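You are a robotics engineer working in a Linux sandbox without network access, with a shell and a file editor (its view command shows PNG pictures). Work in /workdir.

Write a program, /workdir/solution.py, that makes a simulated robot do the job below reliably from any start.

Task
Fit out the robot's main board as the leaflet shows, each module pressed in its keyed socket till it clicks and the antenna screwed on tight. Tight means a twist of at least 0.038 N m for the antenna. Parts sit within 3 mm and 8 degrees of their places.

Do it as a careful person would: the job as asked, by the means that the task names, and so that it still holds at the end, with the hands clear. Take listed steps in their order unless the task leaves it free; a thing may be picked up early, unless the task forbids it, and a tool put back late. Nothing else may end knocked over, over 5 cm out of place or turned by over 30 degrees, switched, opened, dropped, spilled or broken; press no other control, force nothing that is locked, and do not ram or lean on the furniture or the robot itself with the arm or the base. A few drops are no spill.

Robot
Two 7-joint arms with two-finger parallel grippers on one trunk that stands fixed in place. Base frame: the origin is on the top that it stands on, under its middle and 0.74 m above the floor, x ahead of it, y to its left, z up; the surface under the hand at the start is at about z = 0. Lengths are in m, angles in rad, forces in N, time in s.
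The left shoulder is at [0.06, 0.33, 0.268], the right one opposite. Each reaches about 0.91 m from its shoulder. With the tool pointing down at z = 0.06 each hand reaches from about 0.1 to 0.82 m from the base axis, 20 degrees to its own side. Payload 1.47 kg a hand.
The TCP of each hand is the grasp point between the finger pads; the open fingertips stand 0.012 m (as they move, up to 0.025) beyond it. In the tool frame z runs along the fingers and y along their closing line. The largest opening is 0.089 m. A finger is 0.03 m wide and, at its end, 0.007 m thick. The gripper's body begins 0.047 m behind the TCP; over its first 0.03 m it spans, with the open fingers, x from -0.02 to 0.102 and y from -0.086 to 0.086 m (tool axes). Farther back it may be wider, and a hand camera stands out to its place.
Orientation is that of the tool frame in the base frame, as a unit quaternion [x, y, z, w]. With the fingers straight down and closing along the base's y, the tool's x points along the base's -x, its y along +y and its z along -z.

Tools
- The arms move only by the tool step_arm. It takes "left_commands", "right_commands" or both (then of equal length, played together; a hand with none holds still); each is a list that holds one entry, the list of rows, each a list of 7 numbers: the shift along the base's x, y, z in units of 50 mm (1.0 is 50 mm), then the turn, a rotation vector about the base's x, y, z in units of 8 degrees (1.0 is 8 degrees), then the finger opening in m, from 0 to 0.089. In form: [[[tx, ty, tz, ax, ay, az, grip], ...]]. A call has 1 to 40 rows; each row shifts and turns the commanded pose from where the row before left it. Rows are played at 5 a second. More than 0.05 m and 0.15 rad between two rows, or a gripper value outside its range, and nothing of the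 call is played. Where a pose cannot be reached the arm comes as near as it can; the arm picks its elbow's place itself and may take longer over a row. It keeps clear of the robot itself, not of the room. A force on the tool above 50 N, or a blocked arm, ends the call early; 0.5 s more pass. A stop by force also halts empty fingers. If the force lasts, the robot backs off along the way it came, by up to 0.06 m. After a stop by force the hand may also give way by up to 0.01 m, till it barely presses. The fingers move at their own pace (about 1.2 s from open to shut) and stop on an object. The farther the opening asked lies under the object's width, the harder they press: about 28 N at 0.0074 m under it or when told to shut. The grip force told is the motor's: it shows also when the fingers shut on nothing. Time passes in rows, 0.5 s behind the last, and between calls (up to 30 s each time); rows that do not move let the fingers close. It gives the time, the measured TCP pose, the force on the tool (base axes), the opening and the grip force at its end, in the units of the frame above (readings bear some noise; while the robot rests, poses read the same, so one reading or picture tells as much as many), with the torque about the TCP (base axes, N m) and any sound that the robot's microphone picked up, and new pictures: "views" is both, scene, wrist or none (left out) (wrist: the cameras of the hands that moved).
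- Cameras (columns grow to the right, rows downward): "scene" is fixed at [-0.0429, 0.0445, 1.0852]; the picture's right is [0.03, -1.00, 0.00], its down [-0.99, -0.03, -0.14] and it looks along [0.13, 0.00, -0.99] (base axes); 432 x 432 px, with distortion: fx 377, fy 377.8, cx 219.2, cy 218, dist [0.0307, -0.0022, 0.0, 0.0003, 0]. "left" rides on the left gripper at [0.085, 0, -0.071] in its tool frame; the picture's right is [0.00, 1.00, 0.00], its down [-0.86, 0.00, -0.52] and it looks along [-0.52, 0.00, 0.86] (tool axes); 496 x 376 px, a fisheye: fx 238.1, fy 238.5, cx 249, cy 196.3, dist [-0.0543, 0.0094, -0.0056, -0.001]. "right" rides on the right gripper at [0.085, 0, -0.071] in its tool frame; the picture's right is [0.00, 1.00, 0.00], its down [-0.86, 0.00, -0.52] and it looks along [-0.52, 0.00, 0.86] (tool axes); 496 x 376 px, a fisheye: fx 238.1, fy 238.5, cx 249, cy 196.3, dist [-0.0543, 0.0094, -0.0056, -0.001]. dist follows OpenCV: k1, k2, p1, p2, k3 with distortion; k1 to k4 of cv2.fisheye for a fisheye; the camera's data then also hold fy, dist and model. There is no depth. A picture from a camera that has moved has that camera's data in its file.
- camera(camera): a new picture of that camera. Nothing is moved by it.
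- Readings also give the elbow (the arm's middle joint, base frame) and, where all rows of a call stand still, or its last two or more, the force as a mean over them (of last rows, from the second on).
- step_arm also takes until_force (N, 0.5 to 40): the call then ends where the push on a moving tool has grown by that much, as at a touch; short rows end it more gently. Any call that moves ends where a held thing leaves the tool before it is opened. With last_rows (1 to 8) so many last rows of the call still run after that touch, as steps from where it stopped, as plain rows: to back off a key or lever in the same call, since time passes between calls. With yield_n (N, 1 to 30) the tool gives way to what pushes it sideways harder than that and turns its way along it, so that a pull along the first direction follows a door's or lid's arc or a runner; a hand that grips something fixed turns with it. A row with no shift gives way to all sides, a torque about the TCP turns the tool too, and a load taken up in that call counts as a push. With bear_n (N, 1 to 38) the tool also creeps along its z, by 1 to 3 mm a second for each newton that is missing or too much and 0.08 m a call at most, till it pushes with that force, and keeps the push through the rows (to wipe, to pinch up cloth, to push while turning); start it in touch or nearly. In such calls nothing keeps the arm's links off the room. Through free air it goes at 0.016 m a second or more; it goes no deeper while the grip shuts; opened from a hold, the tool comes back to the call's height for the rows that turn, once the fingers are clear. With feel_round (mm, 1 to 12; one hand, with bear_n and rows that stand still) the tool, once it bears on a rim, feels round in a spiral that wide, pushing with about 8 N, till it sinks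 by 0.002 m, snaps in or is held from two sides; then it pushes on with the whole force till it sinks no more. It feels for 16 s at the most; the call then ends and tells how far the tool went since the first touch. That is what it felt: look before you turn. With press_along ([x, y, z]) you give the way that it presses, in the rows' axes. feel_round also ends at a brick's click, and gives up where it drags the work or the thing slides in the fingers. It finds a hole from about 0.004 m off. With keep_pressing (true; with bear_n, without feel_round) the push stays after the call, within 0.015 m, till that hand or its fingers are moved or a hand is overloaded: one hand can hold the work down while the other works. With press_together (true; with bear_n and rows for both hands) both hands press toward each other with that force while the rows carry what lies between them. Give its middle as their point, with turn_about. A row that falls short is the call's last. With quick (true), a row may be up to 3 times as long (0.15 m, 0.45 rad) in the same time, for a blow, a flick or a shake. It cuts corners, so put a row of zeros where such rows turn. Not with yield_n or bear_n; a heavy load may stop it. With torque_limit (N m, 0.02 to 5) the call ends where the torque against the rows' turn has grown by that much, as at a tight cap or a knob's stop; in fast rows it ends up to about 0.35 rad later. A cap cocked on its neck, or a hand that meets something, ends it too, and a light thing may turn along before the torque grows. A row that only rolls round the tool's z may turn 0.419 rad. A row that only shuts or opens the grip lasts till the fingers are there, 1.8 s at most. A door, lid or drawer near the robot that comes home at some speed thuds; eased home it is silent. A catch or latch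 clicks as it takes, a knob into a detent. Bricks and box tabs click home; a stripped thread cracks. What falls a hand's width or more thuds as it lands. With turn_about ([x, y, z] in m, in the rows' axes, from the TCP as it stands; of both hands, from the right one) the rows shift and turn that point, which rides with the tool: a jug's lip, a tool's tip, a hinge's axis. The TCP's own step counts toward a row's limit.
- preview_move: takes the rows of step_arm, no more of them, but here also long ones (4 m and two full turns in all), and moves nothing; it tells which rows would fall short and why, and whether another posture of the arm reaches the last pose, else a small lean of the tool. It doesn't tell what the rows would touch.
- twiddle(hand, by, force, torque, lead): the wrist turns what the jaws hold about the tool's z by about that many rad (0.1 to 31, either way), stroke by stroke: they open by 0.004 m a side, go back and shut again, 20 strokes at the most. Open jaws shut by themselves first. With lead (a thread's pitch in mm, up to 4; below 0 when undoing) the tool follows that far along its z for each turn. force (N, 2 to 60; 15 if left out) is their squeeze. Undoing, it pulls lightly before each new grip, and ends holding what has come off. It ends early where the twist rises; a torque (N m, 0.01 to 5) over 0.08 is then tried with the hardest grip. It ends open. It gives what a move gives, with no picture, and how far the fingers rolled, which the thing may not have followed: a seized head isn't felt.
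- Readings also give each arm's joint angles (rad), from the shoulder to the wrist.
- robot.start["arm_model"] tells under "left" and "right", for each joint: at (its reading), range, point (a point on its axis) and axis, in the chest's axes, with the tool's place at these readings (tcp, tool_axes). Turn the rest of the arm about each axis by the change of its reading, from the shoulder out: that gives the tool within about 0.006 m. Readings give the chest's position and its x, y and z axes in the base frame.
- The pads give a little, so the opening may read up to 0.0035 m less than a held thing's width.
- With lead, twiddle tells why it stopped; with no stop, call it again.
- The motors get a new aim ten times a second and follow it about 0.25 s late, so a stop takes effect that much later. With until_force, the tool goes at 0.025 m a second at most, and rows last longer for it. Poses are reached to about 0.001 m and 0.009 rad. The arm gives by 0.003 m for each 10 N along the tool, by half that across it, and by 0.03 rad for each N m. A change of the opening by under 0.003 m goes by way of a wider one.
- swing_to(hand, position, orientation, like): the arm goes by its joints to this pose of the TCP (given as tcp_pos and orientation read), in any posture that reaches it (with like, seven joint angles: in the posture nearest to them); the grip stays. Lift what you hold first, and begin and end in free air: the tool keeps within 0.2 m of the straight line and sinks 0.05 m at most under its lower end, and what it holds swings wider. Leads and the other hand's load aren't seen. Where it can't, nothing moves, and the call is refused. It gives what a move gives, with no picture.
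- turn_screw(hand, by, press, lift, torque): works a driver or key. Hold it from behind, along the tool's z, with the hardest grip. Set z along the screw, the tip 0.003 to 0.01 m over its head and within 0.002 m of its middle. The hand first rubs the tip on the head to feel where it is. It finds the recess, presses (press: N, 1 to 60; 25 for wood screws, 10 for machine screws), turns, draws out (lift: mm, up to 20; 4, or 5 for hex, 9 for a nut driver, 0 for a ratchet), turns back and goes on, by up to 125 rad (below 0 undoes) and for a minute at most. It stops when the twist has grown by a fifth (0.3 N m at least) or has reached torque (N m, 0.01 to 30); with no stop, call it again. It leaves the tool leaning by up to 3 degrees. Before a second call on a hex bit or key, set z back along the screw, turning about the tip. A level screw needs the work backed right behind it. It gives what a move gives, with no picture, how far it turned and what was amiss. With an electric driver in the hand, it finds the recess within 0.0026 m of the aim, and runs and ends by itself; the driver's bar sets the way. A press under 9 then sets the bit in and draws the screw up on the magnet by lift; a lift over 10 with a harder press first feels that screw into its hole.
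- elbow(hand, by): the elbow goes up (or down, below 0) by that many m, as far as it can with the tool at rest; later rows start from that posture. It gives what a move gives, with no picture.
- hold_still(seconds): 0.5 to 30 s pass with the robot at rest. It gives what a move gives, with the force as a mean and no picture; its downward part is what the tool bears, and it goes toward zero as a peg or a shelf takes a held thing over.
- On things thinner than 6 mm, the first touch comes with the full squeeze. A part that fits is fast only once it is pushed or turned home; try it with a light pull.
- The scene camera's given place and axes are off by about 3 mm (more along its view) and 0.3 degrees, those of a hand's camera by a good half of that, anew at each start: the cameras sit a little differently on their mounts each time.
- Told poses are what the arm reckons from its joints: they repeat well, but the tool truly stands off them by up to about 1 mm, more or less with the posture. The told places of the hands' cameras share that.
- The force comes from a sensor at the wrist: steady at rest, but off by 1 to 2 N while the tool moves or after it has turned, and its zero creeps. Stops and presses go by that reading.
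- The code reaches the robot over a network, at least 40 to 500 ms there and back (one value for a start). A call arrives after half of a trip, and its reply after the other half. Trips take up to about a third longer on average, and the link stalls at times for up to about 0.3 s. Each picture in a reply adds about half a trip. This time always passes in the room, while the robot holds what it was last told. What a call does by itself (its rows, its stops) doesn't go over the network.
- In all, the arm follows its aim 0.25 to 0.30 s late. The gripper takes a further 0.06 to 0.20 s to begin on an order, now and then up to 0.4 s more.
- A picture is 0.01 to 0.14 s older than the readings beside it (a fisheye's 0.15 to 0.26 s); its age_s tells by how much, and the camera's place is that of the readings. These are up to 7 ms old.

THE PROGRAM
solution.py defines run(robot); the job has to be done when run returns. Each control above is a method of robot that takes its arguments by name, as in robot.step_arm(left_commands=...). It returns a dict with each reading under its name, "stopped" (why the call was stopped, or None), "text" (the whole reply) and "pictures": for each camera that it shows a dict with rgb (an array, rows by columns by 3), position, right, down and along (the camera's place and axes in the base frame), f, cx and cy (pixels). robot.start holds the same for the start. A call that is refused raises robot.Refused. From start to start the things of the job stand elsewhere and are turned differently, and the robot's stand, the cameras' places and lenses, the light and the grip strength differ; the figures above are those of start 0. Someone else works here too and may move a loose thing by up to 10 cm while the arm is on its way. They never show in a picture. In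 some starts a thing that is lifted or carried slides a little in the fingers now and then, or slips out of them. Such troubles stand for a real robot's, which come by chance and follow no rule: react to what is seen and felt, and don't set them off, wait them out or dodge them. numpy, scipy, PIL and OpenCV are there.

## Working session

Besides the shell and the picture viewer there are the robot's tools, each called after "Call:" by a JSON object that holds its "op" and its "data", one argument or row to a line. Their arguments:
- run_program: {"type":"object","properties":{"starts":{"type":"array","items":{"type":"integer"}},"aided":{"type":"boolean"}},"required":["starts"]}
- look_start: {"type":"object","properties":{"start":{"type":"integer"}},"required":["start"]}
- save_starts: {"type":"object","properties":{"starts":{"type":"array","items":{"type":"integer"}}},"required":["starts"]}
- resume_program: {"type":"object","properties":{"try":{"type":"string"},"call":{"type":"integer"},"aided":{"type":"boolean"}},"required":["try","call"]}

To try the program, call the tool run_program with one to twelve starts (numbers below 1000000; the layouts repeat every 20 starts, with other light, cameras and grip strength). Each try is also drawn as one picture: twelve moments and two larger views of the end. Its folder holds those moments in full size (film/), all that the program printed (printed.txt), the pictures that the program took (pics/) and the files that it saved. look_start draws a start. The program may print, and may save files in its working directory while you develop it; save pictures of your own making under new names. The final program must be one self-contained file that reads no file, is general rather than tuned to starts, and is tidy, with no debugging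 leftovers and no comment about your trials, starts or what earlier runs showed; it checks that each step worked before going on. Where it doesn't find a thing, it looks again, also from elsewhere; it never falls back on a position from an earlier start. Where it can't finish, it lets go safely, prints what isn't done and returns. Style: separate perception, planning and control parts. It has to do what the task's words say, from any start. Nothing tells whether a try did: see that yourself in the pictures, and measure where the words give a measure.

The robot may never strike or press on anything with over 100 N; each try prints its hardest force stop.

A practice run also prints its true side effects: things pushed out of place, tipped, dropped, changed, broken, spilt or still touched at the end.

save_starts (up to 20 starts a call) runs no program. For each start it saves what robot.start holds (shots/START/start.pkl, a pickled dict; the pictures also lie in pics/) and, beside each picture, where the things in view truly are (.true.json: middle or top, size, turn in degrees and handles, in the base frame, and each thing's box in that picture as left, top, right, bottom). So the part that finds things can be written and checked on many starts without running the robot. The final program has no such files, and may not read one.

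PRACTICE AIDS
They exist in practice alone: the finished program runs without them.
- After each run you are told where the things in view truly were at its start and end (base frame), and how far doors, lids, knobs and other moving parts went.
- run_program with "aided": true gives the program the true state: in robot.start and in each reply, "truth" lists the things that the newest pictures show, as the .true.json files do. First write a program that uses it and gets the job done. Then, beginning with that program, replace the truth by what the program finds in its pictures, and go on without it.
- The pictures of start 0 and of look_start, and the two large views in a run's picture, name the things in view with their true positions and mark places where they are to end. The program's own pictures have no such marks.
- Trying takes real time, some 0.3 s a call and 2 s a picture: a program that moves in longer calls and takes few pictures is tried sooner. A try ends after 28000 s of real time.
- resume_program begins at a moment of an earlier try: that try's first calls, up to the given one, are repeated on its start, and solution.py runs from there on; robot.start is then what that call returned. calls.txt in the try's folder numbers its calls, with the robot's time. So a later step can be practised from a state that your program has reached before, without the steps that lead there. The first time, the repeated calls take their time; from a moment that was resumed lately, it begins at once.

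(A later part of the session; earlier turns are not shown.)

```bash
cd /workdir; cat src/80_handler.py src/90_job.py
```

```text
# ======================================================================================
# Control: handling the parts
# ======================================================================================

PLACE_SHIFT, PLACE_TURN = 3 * MM, 8 * DEG
FAST, EASY, GENTLE = 5 * MM, 1.5 * MM, 0.6 * MM
TIGHT, TIGHTENING, THREAD_PITCH = 0.038, 0.06, 0.7


def near(kind, pose, other, shift, turn):
    """Whether two poses of a part are as good as the same."""
    return norm(pose(kind.shape.middle) - other(kind.shape.middle)) < shift and (
        angle_between(pose.R[:, 2], other.R[:, 2]) if kind is ANTENNA else pose.angle_to(other)) < turn


class Handler:
    """Picks parts up, puts them down, presses them home and screws the antenna on."""

    def __init__(self, rig, scout):
        self.rig, self.scout, self.world = rig, scout, rig.world

    def sight(self, arm, part):
        """Check in the newest picture that a resting part is still there, and take its pose from it."""
        pose = track_part(self.world, part, arm.view)
        gone = shows_gone(self.world, Part(part.kind, pose), arm.view, [part])
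        trace('sight', part.kind.name, gone, offset(part.pose, pose, part.kind.shape), compare(part.kind, pose)) #DEV
        if gone or not near(part.kind, pose, part.pose, 3.5 * MM, 5 * DEG):
            part.suspect = True
            raise Setback(f'the {part.kind.name} is not as it was seen before')
        part.pose = pose

    def sight_held(self, arm):
        """Take from the newest picture how the part sits in the fingers. Returns whether it sits as before."""
        part, grasp = arm.held.part, arm.held.grasp
        before, fit = part.pose, track_held(self.world, part, arm.view, grasp.grip)
        part.pose, arm.held.grasp = fit.pose, Grasp(fit.pose.inverse @ arm.tool, grasp.grip)
        trace('sight_held', part.kind.name, 'q %.1f' % fit.quality, compare(part.kind, fit.pose)) #DEV
        return near(part.kind, fit.pose, before, 2 * MM, 3 * DEG)

    def reach_round(self, arm, part, grasp, way_out):
        """From just outside, bring the open fingers round a resting part."""
        self.sight(arm, part)
        if self.scout.notice(arm.view, part):
            raise Setback('something nearby has moved')
        goal = part.pose @ grasp.tool
        try:
            for _ in range(2):
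                stages = [(goal.shifted(unit(way_out) * max(0.0, min(left, (arm.tool.p - goal.p) @ unit(way_out)))), pace)
                          for left, pace in ((1.0, FAST), (4 * MM, FAST), (0.0, EASY))]
                if not arm.creep(stages, 7, look=True) or norm(arm.tool.p - goal.p) < 1.2 * MM:
                    return self.sight(arm, part)
            raise Setback(f'the fingers met something on their way to the {part.kind.name}')
        except Setback:
            arm.slide(way_out)
            raise

    def pick(self, part, pick):
        """Take hold of a part and lift it. Returns False if there is no route to it."""
        arm, grip, way_out = self.rig.arm_with(pick.arm), pick.grasp.grip, pick.access.way_out
        trace('PICK', part.kind.name, arm.name, 'moves', pick.moves, 'axis', grip.axis, 'tilt %.0f' % (tilt_of(pick.access.tool) / DEG), 'opening', pick.access.opening, 'tcp', pick.access.tool.p) #DEV
        if not self.rig.approach(arm, pick.access):
            return False
        self.reach_round(arm, part, pick.grasp, way_out)
        arm.set_opening(0.0)
        part.views = []
        if not -4 * MM < arm.width - grip.width < 2 * MM:
            part.suspect, width = True, arm.width
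            arm.set_opening(pick.access.opening)
            arm.slide(way_out)
            raise Setback(f'the fingers shut to {width / MM:.0f} mm on the {part.kind.name}, not as planned')
        arm.held = Hold(part, squeezed(Grasp(part.pose.inverse @ arm.tool, grip)))
        arm.slide(way_out, look=True)
        self.sight_held(arm)
        return True

    def release(self, arm, access):
        """Open the fingers, draw back and take a picture."""
        arm.held = None
        arm.set_opening(access.opening)
        arm.slide(access.way_out, look=True)

    def bring(self, arm, drop):
        """Carry the held part to just short of a drop. Returns False if there is no route."""
        trace('DROP', arm.held.part.kind.name, 'seat', drop.seat, 'tilt %.0f' % (tilt_of(drop.access.tool) / DEG), 'part tilt %.0f' % (angle_between(drop.pose.R[:, 2], Z) / DEG), drop.pose.p) #DEV
        if not self.rig.approach(arm, drop.access):
            return False
        if not self.sight_held(arm):
            raise Setback(f'the {arm.held.part.kind.name} has slid in the fingers')
        return True

    def lower(self, arm, pose, brisk, beyond, force):
        """Lower the held part toward a pose till it touches. Returns how far above the pose it then is."""
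        goal = pose @ arm.held.grasp.tool
        height = arm.tool.p[2] - goal.p[2]
        stages = [(goal.shifted(Z * min(height, above)), pace)
                  for above, pace in ((1.0, FAST), (brisk + 3 * MM, FAST), (brisk, EASY), (-beyond, GENTLE))]
        arm.creep(stages, force)
        return arm.tool.p[2] - goal.p[2]

    def put_down(self, arm, drop):
        """Set the held part on the mat."""
        part = arm.held.part
        for _ in range(3):
            height = self.lower(arm, drop.pose, 2 * MM, 3 * MM, 2.5)
            trace('put down at height %.1f' % (height / MM), truth_of(arm)) #DEV
            if height < 2 * MM:
                break
        else:
            self.world.hazards.append(Block(drop.pose, (0.03, 0.03, height + 0.01)))
            arm.slide(drop.access.way_out)
            raise Setback(f'something is in the way where the {part.kind.name} was to be put down')
        self.release(arm, drop.access)
        part.pose, part.doubt, part.suspect = drop.pose, 2 * MM, True
        trace('after release', compare(part.kind, part.pose)) #DEV

    def push_home(self, arm, seat, spiral):
        """Feel the held part into its socket and press. Returns whether it is home."""
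        kind = arm.held.part.kind
        depth = PLUG_LENGTH
        self.lower(arm, seat, depth + 1.5 * MM, MM, 3)
        heard = arm.reply['text']
        for options in (dict(force=15, feel_round=spiral), dict(force=25), dict(force=36)):
            heard += arm.press(**options)['text']
            height = (seat.inverse @ arm.held.part.pose).p[2]
            trace('pressed', options, 'height %.1f' % (height / MM), 'side', (seat.inverse @ arm.held.part.pose).p[:2] / MM, 'snap' in heard, truth_of(arm)) #DEV
            if 'snap' in heard or height > depth - 2 * MM:
                break
        return 'snap' in heard and height < 2.5 * MM

    def set_on_post(self, arm, seat, spiral):
        """Feel the held antenna onto its post, where it sits above its thread. Returns whether it is on."""
        self.lower(arm, seat, PLUG_LENGTH + 1.5 * MM, 0.0, 2)
        arm.press(5, feel_round=spiral - 1)
        trace('antenna', (seat.inverse @ arm.held.part.pose).p / MM, truth_of(arm)) #DEV
        return (seat.inverse @ arm.held.part.pose).p[2] < 4 * MM

    def seat(self, arm, drop):
        """Put the held part into its seat, and check that it is there."""
        world, part = self.world, arm.held.part
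        on_bench = world.bench.inverse @ drop.pose
        insert = self.set_on_post if part.kind is ANTENNA else self.push_home
        for spiral in (3, 4, 5):
            bench = track_bench(world, [arm.view], drop.pose.p, 0.06)
            trace('bench', offset(world.bench @ on_bench, bench @ on_bench, part.kind.shape)) #DEV
            if insert(arm, bench @ on_bench, spiral):
                break
            arm.slide(drop.access.way_out, look=True)
            if not self.sight_held(arm):
                raise Setback(f'the {part.kind.name} has slid in the fingers')
        else:
            part.failures += 1
            arm.held.doubtful = True
            raise Setback(f'the {part.kind.name} does not go into its socket')
        self.release(arm, drop.access)
        part.pose, part.doubt = drop.pose.shifted(Z * 2 * MM * (part.kind is ANTENNA)), 0.5 * MM
        if not self.sits(part, [arm.view]) and not self.sits(part, self.scout.views_around(part.middle, CLOSE, 2)):
            part.suspect = True
            raise Setback(f'the {part.kind.name} is not in its place')
        part.seat = drop.seat

    def sits(self, part, views):
        """Whether the views show a part where it should be on the board."""
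        if not views:
            return False
        bench = track_bench(self.world, views, part.middle, 0.06)
        place = bench @ self.world.bench.inverse @ part.pose
        sightings = sightings_of(self.world, part.kind, part.middle, views, [part])
        fit = as_seen(part.kind.shape, place, sightings, Belief(place, (2 * MM,) * 3, (3 * DEG,) * 3))
        trace('sits', part.kind.name, 'q %.1f area %d' % (fit.quality, fit.area), offset(place, fit.pose, part.kind.shape), compare(part.kind, fit.pose)) #DEV
        return fit.quality > FAIR_FIT and near(part.kind, fit.pose, place, PLACE_SHIFT, PLACE_TURN)

    def tighten(self, antenna):
        """Screw the antenna down on its post. Returns whether it has come tight."""
        for kinematics, grasp, access in plan_screwing(self.world, antenna):
            arm = self.rig.arm_with(kinematics)
            if self.rig.approach(arm, access):
                break
        else:
            raise Setback('no hand can get at the antenna')
        self.reach_round(arm, antenna, grasp, access.way_out)
        stops = 0
        for _ in range(8):
            reply = arm.read(arm.robot.twiddle(hand=arm.name, by=2 * math.pi, force=15, torque=TIGHTENING,
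                                               lead=THREAD_PITCH))
            trace('twiddle', truth_of(arm)) #DEV
            stops = stops + 1 if 'rose to the torque' in reply['text'] else 0
            if stops == 2:
                break
        arm.set_opening(access.opening)
        arm.slide(access.way_out, look=True)
        return stops == 2
# ======================================================================================
# Control: the job
# ======================================================================================

ROUNDS_PER_PART = 16


class Job:
    """Works through the leaflet. Each round looks at how things stand, and does the next thing."""

    def __init__(self, robot):
        self.rig = Rig(robot)
        self.world = self.rig.world
        self.scout = Scout(self.rig)
        self.handler = Handler(self.rig, self.scout)
        self.surveyed = self.tight = False
        self.searches = 0

    @property
    def step(self):
        """The first kind of part of which not all are in their seats."""
        return next((kind for kind in STEPS if self.world.free_seats(kind)), None)

    @property
    def holder(self):
        return next((arm for arm in self.rig.arms if arm.held), None)

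    def planner(self, part):
        return Planner(self.world, part, self.rig.at_hand and self.rig.at_hand.kinematics)

    def do(self):
        rounds, seated = 0, len(self.world.seated())
        while not self.tight:
            if len(self.world.seated()) > seated:
                rounds, seated = 0, len(self.world.seated())
            if rounds == ROUNDS_PER_PART + 8 * (not seated):
                raise GiveUp('too many tries at the same step')
            rounds += 1
            checkpoint(self) #DEV
            try:
                self.advance()
            except (Setback, self.rig.arms[0].robot.Refused) as setback:
                print(f'Setback: {setback}.')
                trace('SETBACK', setback) #DEV
                self.recover()

    def advance(self):
        world = self.world
        suspects = [part for part in world.loose() if part.suspect]
        if not world.leaflet or not world.bench:
            self.scout.find_furniture()
        elif not self.surveyed:
            self.scout.survey()
            self.surveyed = True
            if world.missing():
                self.scout.search(thorough=False)
            trace('survey', [kind.name for kind in world.missing()], *['\n     %s %s' % (p.kind.name, compare(p.kind, p.pose)) for p in world.parts]) #DEV
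        elif self.holder:
            self.deliver(self.holder)
        elif suspects:
            self.scout.examine(suspects[0])
        elif self.scout.trails:
            self.scout.search(thorough=False)
        elif not self.step:
            self.tight = self.handler.tighten(next(part for part in world.parts if part.kind is ANTENNA))
        elif world.loose(self.step):
            self.fetch(self.step)
        else:
            self.search_again()

    def search_again(self):
        """A part that is due is missing. Search widely; the second time, doubt all that was found before."""
        self.searches += 1
        if self.searches > 3:
            raise GiveUp(f'a {self.step.name} was not found')
        if self.searches > 1:
            self.world.parts = [part for part in self.world.parts if part.seat is not None or part.kind is ANTENNA]
            self.scout.survey()
        self.scout.search(thorough=True)

    def fetch(self, kind):
        """Pick up a part of that kind, or else move a neighbour out of its way."""
        hand = (self.rig.at_hand or self.rig.arms[0]).tool.p
        parts = sorted(self.world.loose(kind), key=lambda part: (
            part.failures, not part.views or part.doubt > MM, part.pose.R[2, 2] < 0.9, norm(part.middle - hand)))
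        part = parts[0]
        if not self.know(part):
            return
        if not self.pick(part, range(1, MOST_MOVES + 1)):
            part.failures += 1
            if all(other.failures for other in parts):
                self.make_room(part)

    def know(self, part):
        """See to it that a part's pose is known well. Returns False if something else needs looking at first."""
        if (part.doubt > 0.5 * MM or not part.views) and not self.scout.examine(part):
            return False
        self.scout.sharpen_neighbours(part)
        return not any(other.suspect for other in self.world.loose())

    def pick(self, part, move_counts):
        picks = itertools.islice(self.planner(part).plans(move_counts), 8)
        return any(self.handler.pick(part, pick) for pick in picks)

    def make_room(self, part):
        neighbours = [other for other in self.world.loose()
                      if other is not part and norm(other.middle - part.middle) < 0.12]
        for other in sorted(neighbours, key=lambda other: norm(other.middle - part.middle)):
            if not self.know(other) or self.pick(other, (2, 3, 0)):
                return
        part.suspect = True
        raise Setback(f'there is no way to take hold of the {part.kind.name}')

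    def deliver(self, arm):
        """Bring the held part to its seat if its turn has come and it is held fit for that; else put it down."""
        part = arm.held.part
        planner = self.planner(part)
        due = part.kind is self.step and not arm.held.doubtful
        for moves in (1, 2, 3, 4, 0)[not due:]:
            planner.effort = 0
            for drop in itertools.islice(planner.drops(arm.kinematics, arm.held.grasp, moves), 4):
                if self.handler.bring(arm, drop):
                    (self.handler.put_down if drop.seat is None else self.handler.seat)(arm, drop)
                    if part.seat is not None:
                        print(f'The {part.kind.name} is in its place.')
                    return
        raise Setback(f'there is nowhere to bring the {part.kind.name}')

    def recover(self):
        """After a setback: a part that has left the fingers has to be looked for."""
        arm = self.holder
        if arm and arm.empty:
            self.scout.lose(arm.held.part, arm.tool.p)
            arm.held, arm.opening = None, 0.01

    def wind_up(self):
        """Let go safely, take the hands out of the way and tell what is left undone."""
        for _ in range(3):
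            try:
                if self.holder:
                    self.holder.held.doubtful = True
                    self.deliver(self.holder)
                for arm in self.rig.arms:
                    self.rig.park(arm)
                break
            except (Setback, self.rig.arms[0].robot.Refused):
                self.recover()
        undone = [f'{len(self.world.free_seats(kind))} x {kind.name}' for kind in STEPS if self.world.free_seats(kind)]
        undone += ['tightening the antenna'] * (not self.tight)
        print(f"Not done: {', '.join(undone)}." if undone else 'The main board is fitted out.')


def run(robot):
    job = Job(robot)
    try:
        job.do()
    except GiveUp as reason:
        print(f'Giving up: {reason}.')
    job.wind_up()
```

```bash
cd /workdir; sed -n 150,215p src/20_models.py; cat src/28_colours.py | cut -c1-200; cat src/30_camera.py
```

```text
def socket_walls(plug, at, low, high):
    inner, outer = grown(plug, 0.3) + at, grown(plug, 2.8) + at
    return [Prism([inner[i - 1], outer[i - 1], outer[i], inner[i]], low, high, WHITE) for i in range(len(plug))]


@dataclass(eq=False)
class Grip:
    """A box (mm) in the thing's frame, turned by `turn`, that the pads can squeeze along `axis`."""
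    axis: int
    low: tuple
    high: tuple
    turn: float = 0.0
    seats: bool = True

    @property
    def width(self):
        return (self.high[self.axis] - self.low[self.axis]) * MM

    @property
    def closing(self):
        return rotation(Z * self.turn)[:, self.axis]

    @property
    def round(self):
        """Whether the pads touch along a line only."""
        return np.subtract(self.high, self.low).min() <= 2 and self.high[2] - self.low[2] > 2

    def face(self):
        """Points on the squeezed faces, midway between them."""
        spans = [np.linspace(a, b, math.ceil((b - a) / 2) + 1) for a, b in zip(self.low, self.high)]
        spans[self.axis] = [np.mean(spans[self.axis])]
        return np.array(list(itertools.product(*spans))) @ rotation(Z * self.turn).T * MM


@dataclass(eq=False)
class Kind:
    """A kind of thing to fit. Its origin is the middle of its plug's underside, z is up.

    `marks` are the colours that give it away. It `stands` if it can be set down on its plug. Turned
    by one of its `twins` it still fits its socket; turned by one of its `lookalikes` it does not,
    but looks much the same.
    """
    name: str
    shape: Shape
    blocks: list
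    grips: list
    seats: list
    marks: tuple
    stands: bool = True
    twins: tuple = (Pose(),)
    lookalikes: tuple = (Pose.flat(0, 0, math.pi),)

    def body(self):
        return Body([(np.vstack([self.shape.skin(5 * MM)[0], self.hull]), 0.0)])

    def same_way(self, pose, other):
        """Whether two poses have it turned the same way, as far as its socket cares."""
        return any(pose.angle_to(other @ twin) < 25 * DEG for twin in self.twins)

    def hull(self):
        return self.shape.corners[ConvexHull(self.shape.corners).vertices]

# A face may lie in shadow or mirror a lamp: how often, the share of light left, the glare added.
# Unknown things are told apart best by their usual colours; known ones are followed in any light.
USUAL_LIGHT = ((0.9, 1.0, 0), (0.08, 0.6, 0), (0.02, 0.35, 0))
ANY_LIGHT = ((0.55, 1.0, 0), (0.17, 0.6, 0), (0.16, 0.33, 0), (0.06, 0.8, 22), (0.045, 0.6, 50), (0.015, 0.7, 90))
MATT = (MAT, FOAM, PAPER)

# How each colour looks once the picture is balanced on the mat: a mixture of bell curves, each
# given as its share, its middle (red, green, blue) and its spread in lightness, red and blue tint.
MAT_RGB = np.array([60.0, 77.0, 95.0])
LAMP_RGB = np.array([1.0, 0.9, 0.78])
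PALETTE = {
    MAT: [(0.64, (59, 75, 93), (0.20, 0.042, 0.035)), (0.35, (59, 75, 93), (0.20, 0.042, 0.035)),
          (0.02, (45, 51, 59), (0.37, 0.061, 0.046))],
    WOOD: [(0.48, (128, 88, 49), (0.29, 0.047, 0.049)), (0.42, (145, 105, 64), (0.27, 0.043, 0.061)),
           (0.09, (97, 81, 63), (0.53, 0.076, 0.110))],
    FOAM: [(0.88, (128, 115, 102), (0.22, 0.035, 0.034)), (0.06, (59, 44, 30), (0.40, 0.064, 0.092)),
           (0.06, (64, 54, 45), (0.37, 0.044, 0.046))],
    BOARD: [(0.42, (37, 54, 28), (0.24, 0.091, 0.071)), (0.34, (53, 62, 38), (0.29, 0.097, 0.078)),
            (0.14, (29, 53, 23), (0.23, 0.103, 0.074)), (0.11, (121, 121, 97), (0.40, 0.069, 0.083))],
    PAPER: [(0.76, (189, 166, 143), (0.21, 0.037, 0.034)), (0.16, (66, 60, 38), (0.42, 0.246, 0.100)),
            (0.07, (111, 93, 71), (0.27, 0.090, 0.066))],
    WHITE: [(0.83, (142, 126, 107), (0.38, 0.043, 0.045)), (0.12, (70, 57, 44), (0.32, 0.094, 0.062)),
            (0.05, (75, 71, 68), (0.34, 0.050, 0.065))],
    BLACK: [(0.62, (25, 21, 17), (0.35, 0.068, 0.087)), (0.23, (14, 14, 14), (0.35, 0.091, 0.122)),
            (0.15, (11, 14, 9), (0.33, 0.299, 0.144))],
    GREEN: [(0.29, (34, 54, 31), (0.39, 0.194, 0.196)), (0.26, (32, 67, 30), (0.27, 0.128, 0.097)),
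            (0.26, (7, 41, 19), (0.22, 0.158, 0.119)), (0.19, (9, 36, 21), (0.23, 0.134, 0.098))],
    LIME: [(0.31, (37, 115, 40), (0.18, 0.108, 0.061)), (0.27, (45, 111, 44), (0.19, 0.086, 0.072)),
           (0.25, (16, 63, 26), (0.30, 0.133, 0.157)), (0.18, (35, 76, 43), (0.46, 0.167, 0.210))],
    ORANGE: [(0.55, (160, 62, 17), (0.26, 0.047, 0.122)), (0.26, (121, 50, 21), (0.42, 0.054, 0.108)),
             (0.19, (134, 65, 39), (0.42, 0.069, 0.147))],
    PURPLE: [(0.50, (81, 41, 88), (0.21, 0.057, 0.063)), (0.37, (77, 33, 87), (0.22, 0.050, 0.063)),
             (0.13, (90, 54, 94), (0.27, 0.072, 0.086))],
    RED: [(0.71, (119, 32, 28), (0.26, 0.135, 0.053)), (0.18, (136, 54, 28), (0.26, 0.173, 0.135)),
          (0.10, (131, 57, 51), (0.24, 0.161, 0.071))],
    BLUE: [(0.40, (24, 37, 72), (0.34, 0.091, 0.062)), (0.35, (17, 35, 78), (0.27, 0.078, 0.058)),
           (0.26, (39, 48, 82), (0.34, 0.071, 0.085))],
    METAL: [(0.72, (111, 97, 77), (0.26, 0.041, 0.052)), (0.18, (136, 128, 113), (0.52, 0.046, 0.059)),
            (0.10, (38, 44, 45), (0.22, 0.065, 0.061))],
    FINS: [(0.63, (79, 71, 60), (0.49, 0.052, 0.065)), (0.29, (37, 40, 40), (0.47, 0.074, 0.079)),
           (0.08, (30, 24, 16), (0.50, 0.063, 0.077))],
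    GOLD: [(0.76, (151, 96, 24), (0.28, 0.056, 0.145)), (0.24, (181, 131, 53), (0.29, 0.068, 0.183))],
    LABEL: [(0.85, (124, 109, 91), (0.26, 0.039, 0.041)), (0.15, (96, 81, 63), (0.22, 0.039, 0.053))],
    PRINT: [(0.57, (131, 54, 18), (0.32, 0.066, 0.135)), (0.43, (136, 65, 33), (0.25, 0.068, 0.086))],
    FINGER: [(0.89, (26, 23, 20), (0.23, 0.049, 0.060)), (0.11, (19, 19, 19), (0.24, 0.058, 0.060))],
}
# ======================================================================================
# Perception: pictures and colours
# ======================================================================================

FIELD_OF_VIEW = 1.09
TINT_LOW, TINT_STEP, TINT_COUNT = np.array([2.3, -1.3, -1.5]), np.array([0.11, 0.036, 0.036]), (31, 82, 76)
STRAY_SHARE = 0.04


def tints(rgb):
    """Colours as lightness, red tint and blue tint: shade changes little but the first."""
    logs = np.log(np.asarray(rgb, np.float32) + 10)
    return logs @ np.array([[1 / 3, 1, 0], [1 / 3, -1, -1], [1 / 3, 0, 1]], np.float32)


@functools.lru_cache(maxsize=None)
def colour_odds(light=USUAL_LIGHT):
    """By tint cell and colour: the log odds for that colour against any colour."""
    steps = [low + step * np.arange(count) for low, step, count in zip(TINT_LOW, TINT_STEP, TINT_COUNT)]
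    density = np.zeros((*TINT_COUNT, UNKNOWN))
    for colour, mixture in PALETTE.items():
        lightings = [lighting for lighting in light if colour not in MATT or not lighting[2]]
        for (share, rgb, spread), (chance, shade, glare) in itertools.product(mixture, lightings):
            lit = shade * np.array(rgb) + glare * LAMP_RGB
            bells = [np.exp(-((values - middle) / width) ** 2 / 2) / width
                     for values, middle, width in zip(steps, tints(lit), np.multiply(spread, 1 + 0.4 * (1 - shade)))]
            density[..., colour] += share * chance * np.einsum('i,j,k->ijk', *bells)
    density = density.reshape(-1, UNKNOWN)
    odds = density / (density.mean(axis=1, keepdims=True) + 0.02)
    return np.c_[np.log(STRAY_SHARE + (1 - STRAY_SHARE) * odds), np.zeros(len(odds))].astype(np.float32)


def balanced(rgb):
    """The picture with light and colour cast evened out, so that the mat has its usual blue."""
    rgb = cv2.GaussianBlur(rgb.astype(np.float32), (0, 0), 0.6)
    some = rgb[::3, ::3].reshape(-1, 3)
    _, red, blue = tints(some).T
    mat = (red < -0.08) & (red > -0.45) & (blue > 0.06) & (blue < 0.38)
    return rgb * (MAT_RGB / np.median(some[mat], axis=0)).astype(np.float32) if mat.mean() > 0.02 else rgb


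class Lens:
    """A fisheye lens: the ray of each pixel, and the pixel of each ray."""

    def __init__(self, size, focal, centre, distortion):
        self.size, self.focal, self.centre, self.distortion = size, focal, centre, distortion
        angles = np.linspace(0.001, 1.4, 400)
        bent = angles * np.polyval((*distortion[::-1], 1), angles ** 2)
        self.stretch = np.polyfit(np.cos(angles), bent / np.sin(angles), 5).tolist()
        rows, columns = np.indices(size)
        right, down = (columns - centre[0]) / focal[0], (rows - centre[1]) / focal[1]
        aside = np.hypot(right, down) + 1e-9
        angle = np.interp(aside, bent, angles)
        self.rays = np.stack([right / aside * np.sin(angle), down / aside * np.sin(angle), np.cos(angle)], axis=-1)
        self.blind = angle > FIELD_OF_VIEW

    def project(self, x, y, z):
        """Column, row and distance of points in the camera's frame."""
        distance = np.sqrt(x * x + y * y + z * z)
        cosine, scale = np.maximum(z / distance, 0.17), self.stretch[0]
        for term in self.stretch[1:]:
            scale = scale * cosine + term
        scale = np.where(z > 0, scale / distance, 1e4)
        return x * scale * self.focal[0] + self.centre[0], y * scale * self.focal[1] + self.centre[1], distance


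lens_of = functools.lru_cache(maxsize=None)(Lens)


class View:
    """A hand camera's picture, with where it was taken from."""

    def __init__(self, picture, opening, mount_error=np.zeros(3)):
        u, _, vt = np.linalg.svd(np.array([picture['right'], picture['down'], picture['along']], float).T)
        told = Pose(u @ vt, picture['position'])
        self.tool = told @ CAMERA_MOUNT.inverse
        self.camera = told.shifted(self.tool.R @ mount_error)
        self.opening = opening
        self.raw = picture['rgb']
        self.lens = lens_of(self.raw.shape[:2], (float(picture['f']), float(picture['fy'])),
                            (float(picture['cx']), float(picture['cy'])), tuple(picture['dist']))

    def rgb(self):
        return balanced(self.raw)

    def cells(self):
        """Each pixel's row in the table of colour odds."""
        steps = np.rint((tints(self.rgb) - TINT_LOW) / TINT_STEP).astype(int)
        return np.ravel_multi_index(np.moveaxis(steps, -1, 0), TINT_COUNT, mode='clip').astype(np.int32)

    @property
    def hand(self):
        return [(shape, self.tool) for shape in finger_shapes(round(self.opening, 4))]

    def project(self, points):
        return self.lens.project(*np.moveaxis((points - self.camera.p) @ self.camera.R, -1, 0))


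def render(camera, rays, things):
    """The depth and colour that rays in the camera's frame meet among (shape, pose) pairs."""
    depth, colour = np.full(len(rays), 10.0), np.full(len(rays), UNKNOWN)
    for shape, pose in things:
        local = pose.inverse @ camera
        near = rays_near(np.zeros(3), rays, local.inverse(shape.middle), shape.reach)
        if len(near):
            found, seen, _ = shape.cast(local.p, rays[near] @ local.R.T)
            first = found < depth[near]
            depth[near[first]], colour[near[first]] = found[first], seen[first]
    return depth, colour


class Sighting:
    """The part of a view around some spot, and what would be seen there with nothing on the spot."""

    def __init__(self, view, things, spot=None, reach=0.0, light=USUAL_LIGHT):
        self.view, self.shift, self.odds = view, np.zeros(3), colour_odds(light)
        height, width = view.lens.size
        self.left, self.top, right, bottom = 0, 0, width, height
        if spot is not None and norm(spot - view.camera.p) > 1.3 * reach:
            columns, rows, _ = view.project(spot + reach * OUTLOOKS)
            self.left, right = np.clip([columns.min(), columns.max() + 2], (0, 2), (width - 2, width)).astype(int)
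            self.top, bottom = np.clip([rows.min(), rows.max() + 2], (0, 2), (height - 2, height)).astype(int)
        window = np.s_[self.top:bottom, self.left:right]
        self.rays, self.cells = view.lens.rays[window], view.cells[window]
        depth, colour = render(view.camera, self.rays.reshape(-1, 3), things)
        self.depth, self.colour = depth.reshape(self.cells.shape).astype(np.float32), colour.reshape(self.cells.shape)
        self.depth[view.lens.blind[window]] = self.depth[[0, -1]] = self.depth[:, [0, -1]] = 0
        padded, (height, width) = np.pad(self.colour, 2, mode='edge'), self.cells.shape
        self.expected = np.max([self.odds[self.cells, padded[row:row + height, column:column + width]]
                                for row, column in ((2, 2), (0, 2), (4, 2), (2, 0), (2, 4))], axis=0)

    @property
    def camera(self):
        return self.view.camera.shifted(-self.shift)

    def pixels(self, columns, rows):
        """Flat indices into the window; points outside of it land on its blind rim."""
        height, width = self.cells.shape
        return (np.clip(rows + (0.5 - self.top), 0, height - 1).astype(np.int32) * width
                + np.clip(columns + (0.5 - self.left), 0, width - 1).astype(np.int32))

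    def gain(self, pixels, colours):
        """How much better these colours explain these pixels than what was expected there."""
        return self.odds.take(self.cells.take(pixels) * (UNKNOWN + 1) + colours) - self.expected.take(pixels)

    def cover(self, shape, pose):
        """The pixels in which the shape would show, and its colour in each."""
        local = pose.inverse @ self.camera
        depth, colour, _ = shape.cast(local.p, self.rays.reshape(-1, 3) @ local.R.T)
        pixels = np.flatnonzero(depth < self.depth.ravel() + MM)
        return pixels, colour[pixels]
```

```bash
cd /workdir; cat src/32_fitting.py src/34_finding.py src/36_tracking.py
```

```text
# ======================================================================================
# Perception: fitting a shape to pictures
# ======================================================================================

VIEW_SHIFT = 0.35 * MM


def rough_scores(shape, spacing, sightings, R, middles):
    """How well the shape explains the sightings, for many poses at once, by points on its skin."""
    points, normals, colours, areas = shape.skin(spacing)
    points, normals = (points - shape.middle).astype(np.float32), normals.astype(np.float32)
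    exposed = (shape.exposure(spacing) * areas).astype(np.float32)
    scores = np.zeros(len(R))
    for sighting, first in itertools.product(sightings, range(0, len(R), 128)):
        camera, lens, some = sighting.camera, sighting.view.lens, slice(first, first + 128)
        turned = (camera.R.T @ R[some]).astype(np.float32)
        ahead = ((middles[some] - camera.p) @ camera.R).astype(np.float32)
        eyes = -(ahead[:, None] @ turned)[:, 0]
        local = (turned.reshape(-1, 3) @ points.T).reshape(len(turned), 3, -1) + ahead[..., None]
        columns, rows, distance = lens.project(local[:, 0], local[:, 1], local[:, 2])
        pixels = sighting.pixels(columns, rows)
        facing = np.maximum(eyes @ normals.T - (normals * points).sum(axis=1), 0)
        weights = exposed[(eyes @ OUTLOOKS.T).argmax(axis=1)] * facing / (distance * distance * distance)
        weights *= distance < sighting.depth.take(pixels) + 0.002
        scores[some] += (weights * sighting.gain(pixels, colours)).sum(axis=1) * lens.focal[0] ** 2
    return scores


def many_rotations(vectors):
    angles = np.linalg.norm(vectors, axis=1)[:, None, None] + 1e-12
    cross = np.cross(np.eye(3), vectors[:, None]) / angles
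    return np.eye(3) + np.sin(angles) * cross + (1 - np.cos(angles)) * cross @ cross


def search(shape, spacing, sightings, seeds, shift, turn, keep=6, rounds=9, axes=np.eye(3)):
    """Climb from many seed poses by random steps that shrink. Returns the best distinct poses."""
    random = np.random.default_rng(0)
    R, middles = np.array([seed.R for seed in seeds]), np.array([seed(shape.middle) for seed in seeds])
    for size, count in zip(np.geomspace(1, 0.25, rounds), np.geomspace(len(seeds), 2 * keep, rounds)):
        tries = int(np.clip(900 / len(R), 6, 40))
        steps = random.normal(size=(len(R), tries, 6)) * np.r_[shift, turn] * size
        steps *= random.uniform(0.2, 1.2, (len(R), tries, 2)).repeat(3, axis=2)
        steps[:, 0] = 0
        steps = (steps.reshape(-1, 3) @ axes.T).reshape(-1, 6)
        R, middles = many_rotations(steps[:, 3:]) @ R.repeat(tries, 0), middles.repeat(tries, 0) + steps[:, :3]
        scores = rough_scores(shape, spacing, sightings, R, middles)
        best = scores.reshape(-1, tries).argmax(axis=1) + np.arange(0, len(R), tries)
        best = best[np.argsort(-scores[best])]
        best = best[distinct(R[best], middles[best], 20 * DEG * size ** 0.5, 3 * max(shift))][:round(count)]
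        R, middles = R[best], middles[best]
    return [Pose(rotated, middle - rotated @ shape.middle) for rotated, middle in zip(R[:keep], middles)]


def distinct(R, places, angle, distance):
    """Which poses of a ranked list are not near a better one."""
    flat = R.reshape(-1, 9)
    near = (flat @ flat.T > 1 + 2 * math.cos(angle)) & (np.abs(places - places[:, None]).max(axis=2) < distance)
    return ~np.tril(near, -1).any(axis=1)


def visible_edges(shape, pose, sighting):
    """Points on the edges that show, the direction across each, and the colours on either side."""
    camera, focal = sighting.camera, sighting.view.lens.focal[0]
    eye = pose.inverse(camera.p)
    starts, ends, normals, others = np.moveaxis(shape.edges, 1, 0)
    front, other_front = ((eye - starts) * normals).sum(axis=1) > 0, ((eye - starts) * others).sum(axis=1) > 0
    chosen = (front != other_front) | (front & ((normals * others).sum(axis=1) < 0.85))
    starts, ends = starts[chosen], ends[chosen]
    lengths = np.linalg.norm(unit(starts - eye) - unit(ends - eye), axis=1) * focal
    counts = np.round(lengths / max(2.5, lengths.sum() / 1200)).astype(int)
    edge = np.repeat(np.arange(len(counts)), counts)
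    along = (np.arange(len(edge)) - (np.cumsum(counts) - counts)[edge] + 0.5) / counts[edge]
    points = starts[edge] + along[:, None] * (ends - starts)[edge]
    across = unit(np.cross((ends - starts)[edge], points - eye))
    distance = np.linalg.norm(points - eye, axis=1)
    sides = []
    for offset in (-1.2, 1.2):
        beside = points + across * (offset * distance / focal)[:, None]
        depth, colour, normal = shape.cast(eye, unit(beside - eye))
        pixels = sighting.pixels(*sighting.view.project(pose(beside) + sighting.shift)[:2])
        behind = sighting.depth.take(pixels)
        own = depth < behind + MM
        sides.append((np.where(own, depth, behind), np.where(own, colour, sighting.colour.take(pixels)),
                      normal * own[:, None]))
    (depth, colour, normal), (other_depth, other_colour, other_normal) = sides
    shows = np.minimum(depth, other_depth) > distance * 0.975
    shows &= shape.cast(eye, unit(points - eye))[0] > distance - 0.3 * MM
    shows &= (colour != other_colour) | ((normal * other_normal).sum(axis=1) < 0.75)
    return pose(points[shows]), across[shows] @ pose.R.T, colour[shows], other_colour[shows]


def find_edges(sighting, points, across, colour, other_colour, span):
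    """Look across each expected edge for a real one. Returns how far off it is, and a weight."""
    view, odds = sighting.view, sighting.odds
    pixel = np.linalg.norm(points - sighting.camera.p, axis=1) / view.lens.focal[0]
    steps = np.arange(-2 * span - 4, 2 * span + 5) / 2
    line = (points + sighting.shift)[:, None] + across[:, None] * (pixel[:, None] * steps)[..., None]
    columns, rows, _ = view.project(line)
    profile = cv2.remap(view.rgb, columns.astype(np.float32), rows.astype(np.float32), cv2.INTER_LINEAR)
    contrast = np.linalg.norm(profile[:, 6:-2] - profile[:, 2:-6], axis=2)
    cells = sighting.cells.take(sighting.pixels(columns, rows))
    before, after = odds[cells[:, :-8], colour[:, None]], odds[cells[:, 8:], other_colour[:, None]]
    plausible = 1 / (1 + np.exp(-2 * (before + 1.2))) / (1 + np.exp(-2 * (after + 1.2)))
    strength = contrast ** 2 / (contrast ** 2 + 14 ** 2) * plausible
    peaks = np.zeros_like(strength)
    peaks[:, 1:-1] = strength[:, 1:-1] * (contrast[:, 1:-1] >= np.maximum(contrast[:, :-2], contrast[:, 2:]))
    best = np.clip((peaks * np.exp(-(steps[4:-4] / span) ** 2)).argmax(axis=1), 1, peaks.shape[1] - 2)
    each = np.arange(len(points))
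    low, top, high = (contrast[each, best + i] for i in (-1, 0, 1))
    offset = steps[4:-4][best] + np.clip(0.25 * (high - low) / np.maximum(2 * top - low - high, 1e-6), -0.25, 0.25)
    weight = peaks[each, best] * np.where(colour == other_colour, 0.4, 1.0)
    return offset * pixel, weight / pixel ** 2


@dataclass
class Belief:
    """A pose known beforehand, with how far it may be off along and about the given axes."""
    pose: Pose
    shift: tuple
    turn: tuple
    axes: np.ndarray = field(default_factory=lambda: np.eye(3))

    def pull(self, pose, pivot):
        """Its information matrix, and the step from a pose back to it."""
        information = np.zeros((6, 6))
        information[:3, :3] = self.axes @ np.diag(np.power(self.shift, -2.0)) @ self.axes.T
        information[3:, 3:] = self.axes @ np.diag(np.power(self.turn, -2.0)) @ self.axes.T
        return information, np.r_[self.pose(pivot) - pose(pivot), rotation_vector(self.pose.R @ pose.R.T)]


def refine(shape, pose, sightings, belief=None, spans=(6, 5, 4, 3, 2, 2)):
    """Move the shape till its edges lie on those in the pictures. Each view may shift a little."""
    belief = belief or Belief(pose, (10 * MM,) * 3, (20 * DEG,) * 3)
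    for sighting in sightings:
        sighting.shift = np.zeros(3)
    for span in spans:
        middle = pose(shape.middle)
        information, back = belief.pull(pose, shape.middle)
        matrix, vector = np.zeros((6 + 3 * len(sightings),) * 2), np.zeros(6 + 3 * len(sightings))
        matrix[:6, :6], vector[:6] = information, information @ back
        for i, sighting in enumerate(sightings):
            own = np.arange(6 + 3 * i, 9 + 3 * i)
            matrix[own, own], vector[own] = VIEW_SHIFT ** -2, -sighting.shift * VIEW_SHIFT ** -2
            points, across, colour, other_colour = visible_edges(shape, pose, sighting)
            if len(points):
                offsets, weights = find_edges(sighting, points, across, colour, other_colour, span)
                pixels = offsets * sighting.view.lens.focal[0] / np.linalg.norm(points - sighting.camera.p, axis=1)
                weights = weights / (1 + (pixels / (0.3 * span)) ** 2) / 2
                slopes, used = np.c_[across, np.cross(points - middle, across), across], np.r_[:6, own]
                matrix[np.ix_(used, used)] += slopes.T @ (slopes * weights[:, None])
                vector[used] += slopes.T @ (weights * offsets)
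        step = np.linalg.solve(matrix, vector)
        pose = pose.turned(step[3:6], middle).shifted(step[:3])
        for sighting, shift in zip(sightings, step[6:].reshape(-1, 3)):
            sighting.shift = sighting.shift + shift
    return pose


def evidence(shape, pose, sightings):
    """The gain from putting the shape there, summed over its pixels, and how many those are."""
    gains = np.concatenate([sighting.gain(*sighting.cover(shape, pose)) for sighting in sightings])
    return float(gains.sum()), len(gains)


@dataclass
class Fit:
    """A pose that a part may have, with the evidence for it."""
    pose: Pose
    gain: float
    area: int

    @property
    def quality(self):
        return self.gain / (self.area + 100)
# ======================================================================================
# Perception: finding the things
# ======================================================================================

MAP_STEP = 4 * MM
MAP = np.stack(np.meshgrid(np.arange(-0.16, 0.8, MAP_STEP), np.arange(-0.8, 0.8, MAP_STEP), 0, indexing='ij'), -1)[:, :, 0]
LEVEL = dict(shift=(0.02, 0.02, 0.3 * MM), turn=(0.1 * DEG, 0.1 * DEG, 10 * DEG))


def mount_error(view):
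    """How far the camera truly sits from its told place, in the tool frame, judged by the fingers:
    they are where it is black inside their outline, and not black just outside of it."""
    (plates, _), cover = view.hand
    sighting = Sighting(view, [cover], view.tool.p, 0.06)
    places = view.tool(np.array(list(itertools.product(np.arange(-7.5, 7.6, 1.5) * MM, repeat=3))))
    inner, outer = (rough_scores(shape, 2 * MM, [sighting], np.array([view.tool.R] * len(places)),
                                 places + view.tool.R @ shape.middle)
                    for shape in (plates, finger_shapes(round(view.opening, 4), margin=2)[0]))
    pose = Pose(view.tool.R, places[np.argmax(inner - 0.5 * outer)])
    pose = refine(plates, pose, [sighting], Belief(view.tool, (4 * MM,) * 3, (0.1 * DEG,) * 3))
    return (view.tool.p - pose.p - sighting.shift) @ view.tool.R


def votes(sightings, pictures, height):
    """Lay one value per pixel of each sighting on the map, at a height, and average over them."""
    total, weight = 0.0, 0.0
    for sighting, picture in zip(sightings, pictures):
        columns, rows, distance = sighting.view.project(MAP + height * Z)
        pixels = sighting.pixels(columns, rows)
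        seen = (distance < sighting.depth.take(pixels) + 0.02) / distance ** 2
        total, weight = total + seen * picture.take(pixels), weight + seen
    return total / (weight + 1.0)


def blurred(values, radius):
    return cv2.GaussianBlur(values, (0, 0), radius / MAP_STEP)


def peaks(values, apart, count):
    """The places of the highest summits on the map, with their heights."""
    cells = np.flatnonzero(values == ndimage.maximum_filter(values, round(2 * apart / MAP_STEP) + 1))
    cells = cells[np.argsort(-values.take(cells))[:count]]
    return list(zip(MAP.reshape(-1, 3)[cells], values.take(cells)))


def find_table(world, views):
    """The table top: the outline round all the mat that has been seen, a little inside its edge."""
    sightings = [Sighting(view, [(world.robot_shape, Pose())] + view.hand) for view in views]
    mat = blurred(votes(sightings, [colour_odds()[sighting.cells, MAT] > 0.5 for sighting in sightings], 0), 0.008)
    patches, _ = ndimage.label(ndimage.binary_erosion(mat > 0.7, iterations=2))
    points = MAP[patches == 1 + np.argmax(np.bincount(patches.ravel(), minlength=2)[1:])]
    points = np.vstack([points, world.table.corners] if world.table else [points])[:, :2] / MM
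    outline = cv2.approxPolyDP(points[ConvexHull(points).vertices].astype(np.float32), 8, True)[:, 0]
    return Shape([Prism(outline[ConvexHull(outline).vertices], -10, 0, MAT)])


def find_bench(world, views):
    """The bench's pose, or None where the views do not show it well."""
    sightings = [Sighting(view, world.things() + view.hand) for view in views]
    green = votes(sightings, [colour_odds()[sighting.cells, BOARD] for sighting in sightings], 0.026)
    seeds = [Pose.flat(*place[:2], yaw * DEG) for place, _ in peaks(blurred(np.maximum(green, 0), 0.04), 0.1, 3)
             for yaw in range(0, 180, 15)]
    pose = search(PLATES, 20 * MM, sightings, seeds, (0.012, 0.012, 0), (0, 0, 5 * DEG), keep=1, rounds=5)[0]
    poses = [refine(BENCH, guess, sightings, Belief(guess, **LEVEL)) for guess in (pose, pose @ Pose.flat(0, 0, math.pi))]
    fit = max((Fit(pose, *evidence(BENCH, pose, sightings)) for pose in poses), key=lambda fit: fit.gain)
    trace('bench', fit.quality, fit.area) #DEV
    return fit.pose if fit.area > 20000 and fit.quality > 1 else None


def find_leaflet(world, views):
    """The leaflet's pose, or None. It stands on the mat, somewhere ahead, and faces the robot."""
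    sightings = [Sighting(view, world.things() + view.hand) for view in views]
    seeds = [Pose.flat(x, y, math.atan2(y, x) + (yaw - 90) * DEG) for x in np.arange(0.2, 0.8, 0.08)
             for y in np.arange(-0.5, 0.51, 0.1) for yaw in (-30, 0, 30)]
    pose = search(LEAFLET_ON_MAT, 35 * MM, sightings, seeds, (0.03, 0.03, 0), (0, 0, 10 * DEG), keep=1)[0]
    pose = refine(LEAFLET, pose, sightings, Belief(pose, **LEVEL), spans=(12, 9, 6, 4, 3))
    fit = Fit(pose, *evidence(LEAFLET_ON_MAT, pose, sightings))
    trace('leaflet', fit.quality, fit.area) #DEV
    return pose if fit.area > 20000 and fit.quality > 0.8 else None


def settled(world, kind, pose, without):
    """The pose, lowered or raised onto what bears it; on the open mat, also laid as it would rest."""
    points = pose(kind.body.groups[0][0])
    gaps = Obstacles(world.supports() + world.part_blocks(without)).distances(points).min(axis=1)
    down = min(kind.rests, key=lambda rest: pose.R[2] @ rest)
    if gaps[1:].min() > 2 * MM and angle_between(pose.R @ down, -Z) < 8 * DEG:
        pose = pose.turned(swing(pose.R @ down, -Z), pose(kind.shape.middle))
        gaps = pose(kind.hull)[:, 2]
    return pose.shifted(-Z * (gaps.min() - np.clip(gaps.min(), -MM, MM)))


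def sightings_of(world, kind, spot, views, without=(), light=ANY_LIGHT):
    things = world.things(without)
    return [Sighting(view, things + view.hand, spot, kind.shape.reach + 0.022, light) for view in views]


def fit_part(world, kind, spot, views, without=(), guess=None):
    """The best fit of a part near a spot, and its lead over the best fit that is turned otherwise."""
    sightings = sightings_of(world, kind, spot, views, without, USUAL_LIGHT)

    def fitted(start):
        pose = settled(world, kind, refine(kind.shape, start, sightings), without)
        return Fit(pose, *evidence(kind.shape, pose, sightings))

    def climbed(seeds, size, **options):
        return search(kind.shape, round(kind.shape.reach / 4.2, 4), sightings, seeds, (size * 5 * MM,) * 3,
                      (size * 12 * DEG,) * 3, **options)

    lift = Z * world.height_at(spot)
    seeds = [kind.resting(down, *spot[:2], yaw * DEG).shifted(lift) for down in kind.rests for yaw in range(0, 360, 30)]
    fits = [fitted(pose) for pose in climbed(seeds, 1.0, keep=3) + ([guess] if guess else [])]
    best = max(fits, key=lambda fit: fit.gain)
    if best.quality > 1.5:
        fits += [fitted(climbed([best.pose @ turn], 0.4, keep=1, rounds=6)[0]) for turn in kind.lookalikes]
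        best = max(fits, key=lambda fit: fit.gain)
    return best, best.gain - max([fit.gain for fit in fits if not kind.same_way(fit.pose, best.pose)] + [0])


def views_of(spot, views, count, things=()):
    """The nearest views in which a spot shows."""
    points, found = spot + 0.012 * OUTLOOKS[::16], []
    for view in views:
        local = view.camera.inverse(points)
        columns, rows, distance = view.lens.project(*local.T)
        shows = (np.minimum(columns, rows) > 0) & (rows < view.lens.size[0]) & (columns < view.lens.size[1])
        shows &= local[:, 2] > distance * math.cos(FIELD_OF_VIEW)
        shows &= distance < render(view.camera, unit(local), [*things, *view.hand])[0] + 0.03
        if shows.mean() > 0.8:
            found.append((distance[0], view))
    return [view for _, view in sorted(found, key=lambda pair: pair[0])[:count]]


def find_parts(world, views):
    """Add to the world those missing parts that the views show. Returns the spots that it cannot explain."""
    if not views or not world.missing():
        return []
    things = world.things()
    sightings = [Sighting(view, things + view.hand) for view in views]
    maps, leads = {}, []
    for kind in world.missing():
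        marked = [np.clip(colour_odds()[:, kind.marks].max(axis=1)[s.cells] - s.expected, 0, 5) * (s.colour < PAPER)
                  for s in sightings]
        maps[kind] = np.max([blurred(votes(sightings, marked, height), 0.005) for height in (0.008, 0.024)], axis=0)
    for spot, strength in peaks(np.max(list(maps.values()), axis=0), 0.012, 30):
        spot = spot + Z * 0.016
        if strength < 0.6 or not world.missing():
            break
        if Obstacles(world.furniture() + world.part_blocks()).distances(spot).min() < 0.006:
            continue
        cell, near = tuple(np.rint((spot - MAP[0, 0]) / MAP_STEP).astype(int)[:2]), views_of(spot, views, 4, things)
        fits = [(fit_part(world, kind, spot, near)[0], kind) for kind in world.missing()
                if maps[kind][cell] > 0.4 * strength and len(near) > 1]
        fit, kind = max(fits, key=lambda pair: pair[0].gain, default=(None, None))
        trace('   spot', spot[:2], round(strength, 2), [(k.name[:3], int(f.gain), round(f.quality, 1)) for f, k in fits]) #DEV
        if fit and fit.quality > 2.2:
            world.parts.append(Part(kind, fit.pose))
        else:
            leads.append(spot)
    return leads
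# ======================================================================================
# Perception: keeping track of things that have been found
# ======================================================================================

def shows_gone(world, part, view, without=()):
    """Whether a view shows, where a part should be, too much of what lies behind it."""
    sighting, = sightings_of(world, part.kind, part.middle, [view], [part, *without])
    pixels, colours = sighting.cover(part.kind.shape, part.pose)
    bare = (sighting.gain(pixels, colours) < -2) & (sighting.expected.take(pixels) > 0)
    trace('      bare', part.kind.name, 'share %.2f of %d, gain %.1f' % (bare.sum() / (len(pixels) + 1), len(pixels), sighting.gain(pixels, colours).sum() / (len(pixels) + 1))) if bare.sum() > 0.1 * len(pixels) else None #DEV
    return bare.sum() > 0.22 * len(pixels) + 60


def as_seen(shape, pose, sightings, belief=None):
    """The fit of a shape near a pose, placed as the last view has it: each arm is a little off."""
    pose = refine(shape, pose, sightings, belief)
    return Fit(pose.shifted(sightings[-1].shift), *evidence(shape, pose, sightings))


def track_part(world, part, view):
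    """A resting part's pose as a new view has it."""
    sightings = sightings_of(world, part.kind, part.middle, part.views[-2:] + [view], [part])
    fit = as_seen(part.kind.shape, part.pose, sightings, Belief(part.pose, (2 * MM,) * 3, (0.3 * DEG, 0.3 * DEG, DEG)))
    return settled(world, part.kind, fit.pose, [part])


def track_bench(world, views, spot, reach):
    """The bench's pose near a spot, as the last view has it."""
    sightings = [Sighting(view, world.things([BENCH]) + view.hand, spot, reach, ANY_LIGHT) for view in views]
    belief = Belief(world.bench, (1.5 * MM, 1.5 * MM, 0.5 * MM), (0.03 * DEG, 0.03 * DEG, 0.15 * DEG))
    return as_seen(BENCH, world.bench, sightings, belief).pose


def track_held(world, part, view, grip):
    """The fit of a part between the fingers: about where it was, unless it has clearly slid on the pads."""
    shape, axes = part.kind.shape, view.tool.R
    sightings = sightings_of(world, part.kind, part.middle, [view], [part])
    twist = (1.5 if grip.round else 0.2) * DEG

    def fitted(pose, shift, turn):
        return as_seen(shape, pose, sightings, Belief(pose, (shift, 0.3 * MM, shift), (twist, turn, twist), axes))

    firm = fitted(part.pose, 0.3 * MM, 0.2 * DEG)
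    seeds = [part.pose.turned(axes[:, 1] * angle * DEG, view.tool(fingertip(view.opening) * Z - 0.008 * Z))
             for angle in range(-40, 41, 10)]
    rough = search(shape, round(shape.reach / 6, 4), sightings, seeds, (3 * MM, 0, 3 * MM), (0, 6 * DEG, 0),
                   keep=2, rounds=6, axes=axes)
    slid = max((fitted(pose, 3 * MM, 6 * DEG) for pose in [firm.pose] + rough), key=lambda fit: fit.gain)
    trace('held', 'firm %.0f slid %.0f area %d' % (firm.gain, slid.gain, firm.area), offset(part.pose, firm.pose, shape, axes), offset(part.pose, slid.pose, shape, axes)) #DEV
    snapshot('held', world, part, view, grip) #DEV
    return slid if slid.quality > 1.5 and slid.gain > firm.gain + 0.04 * abs(firm.gain) + 200 else firm
```

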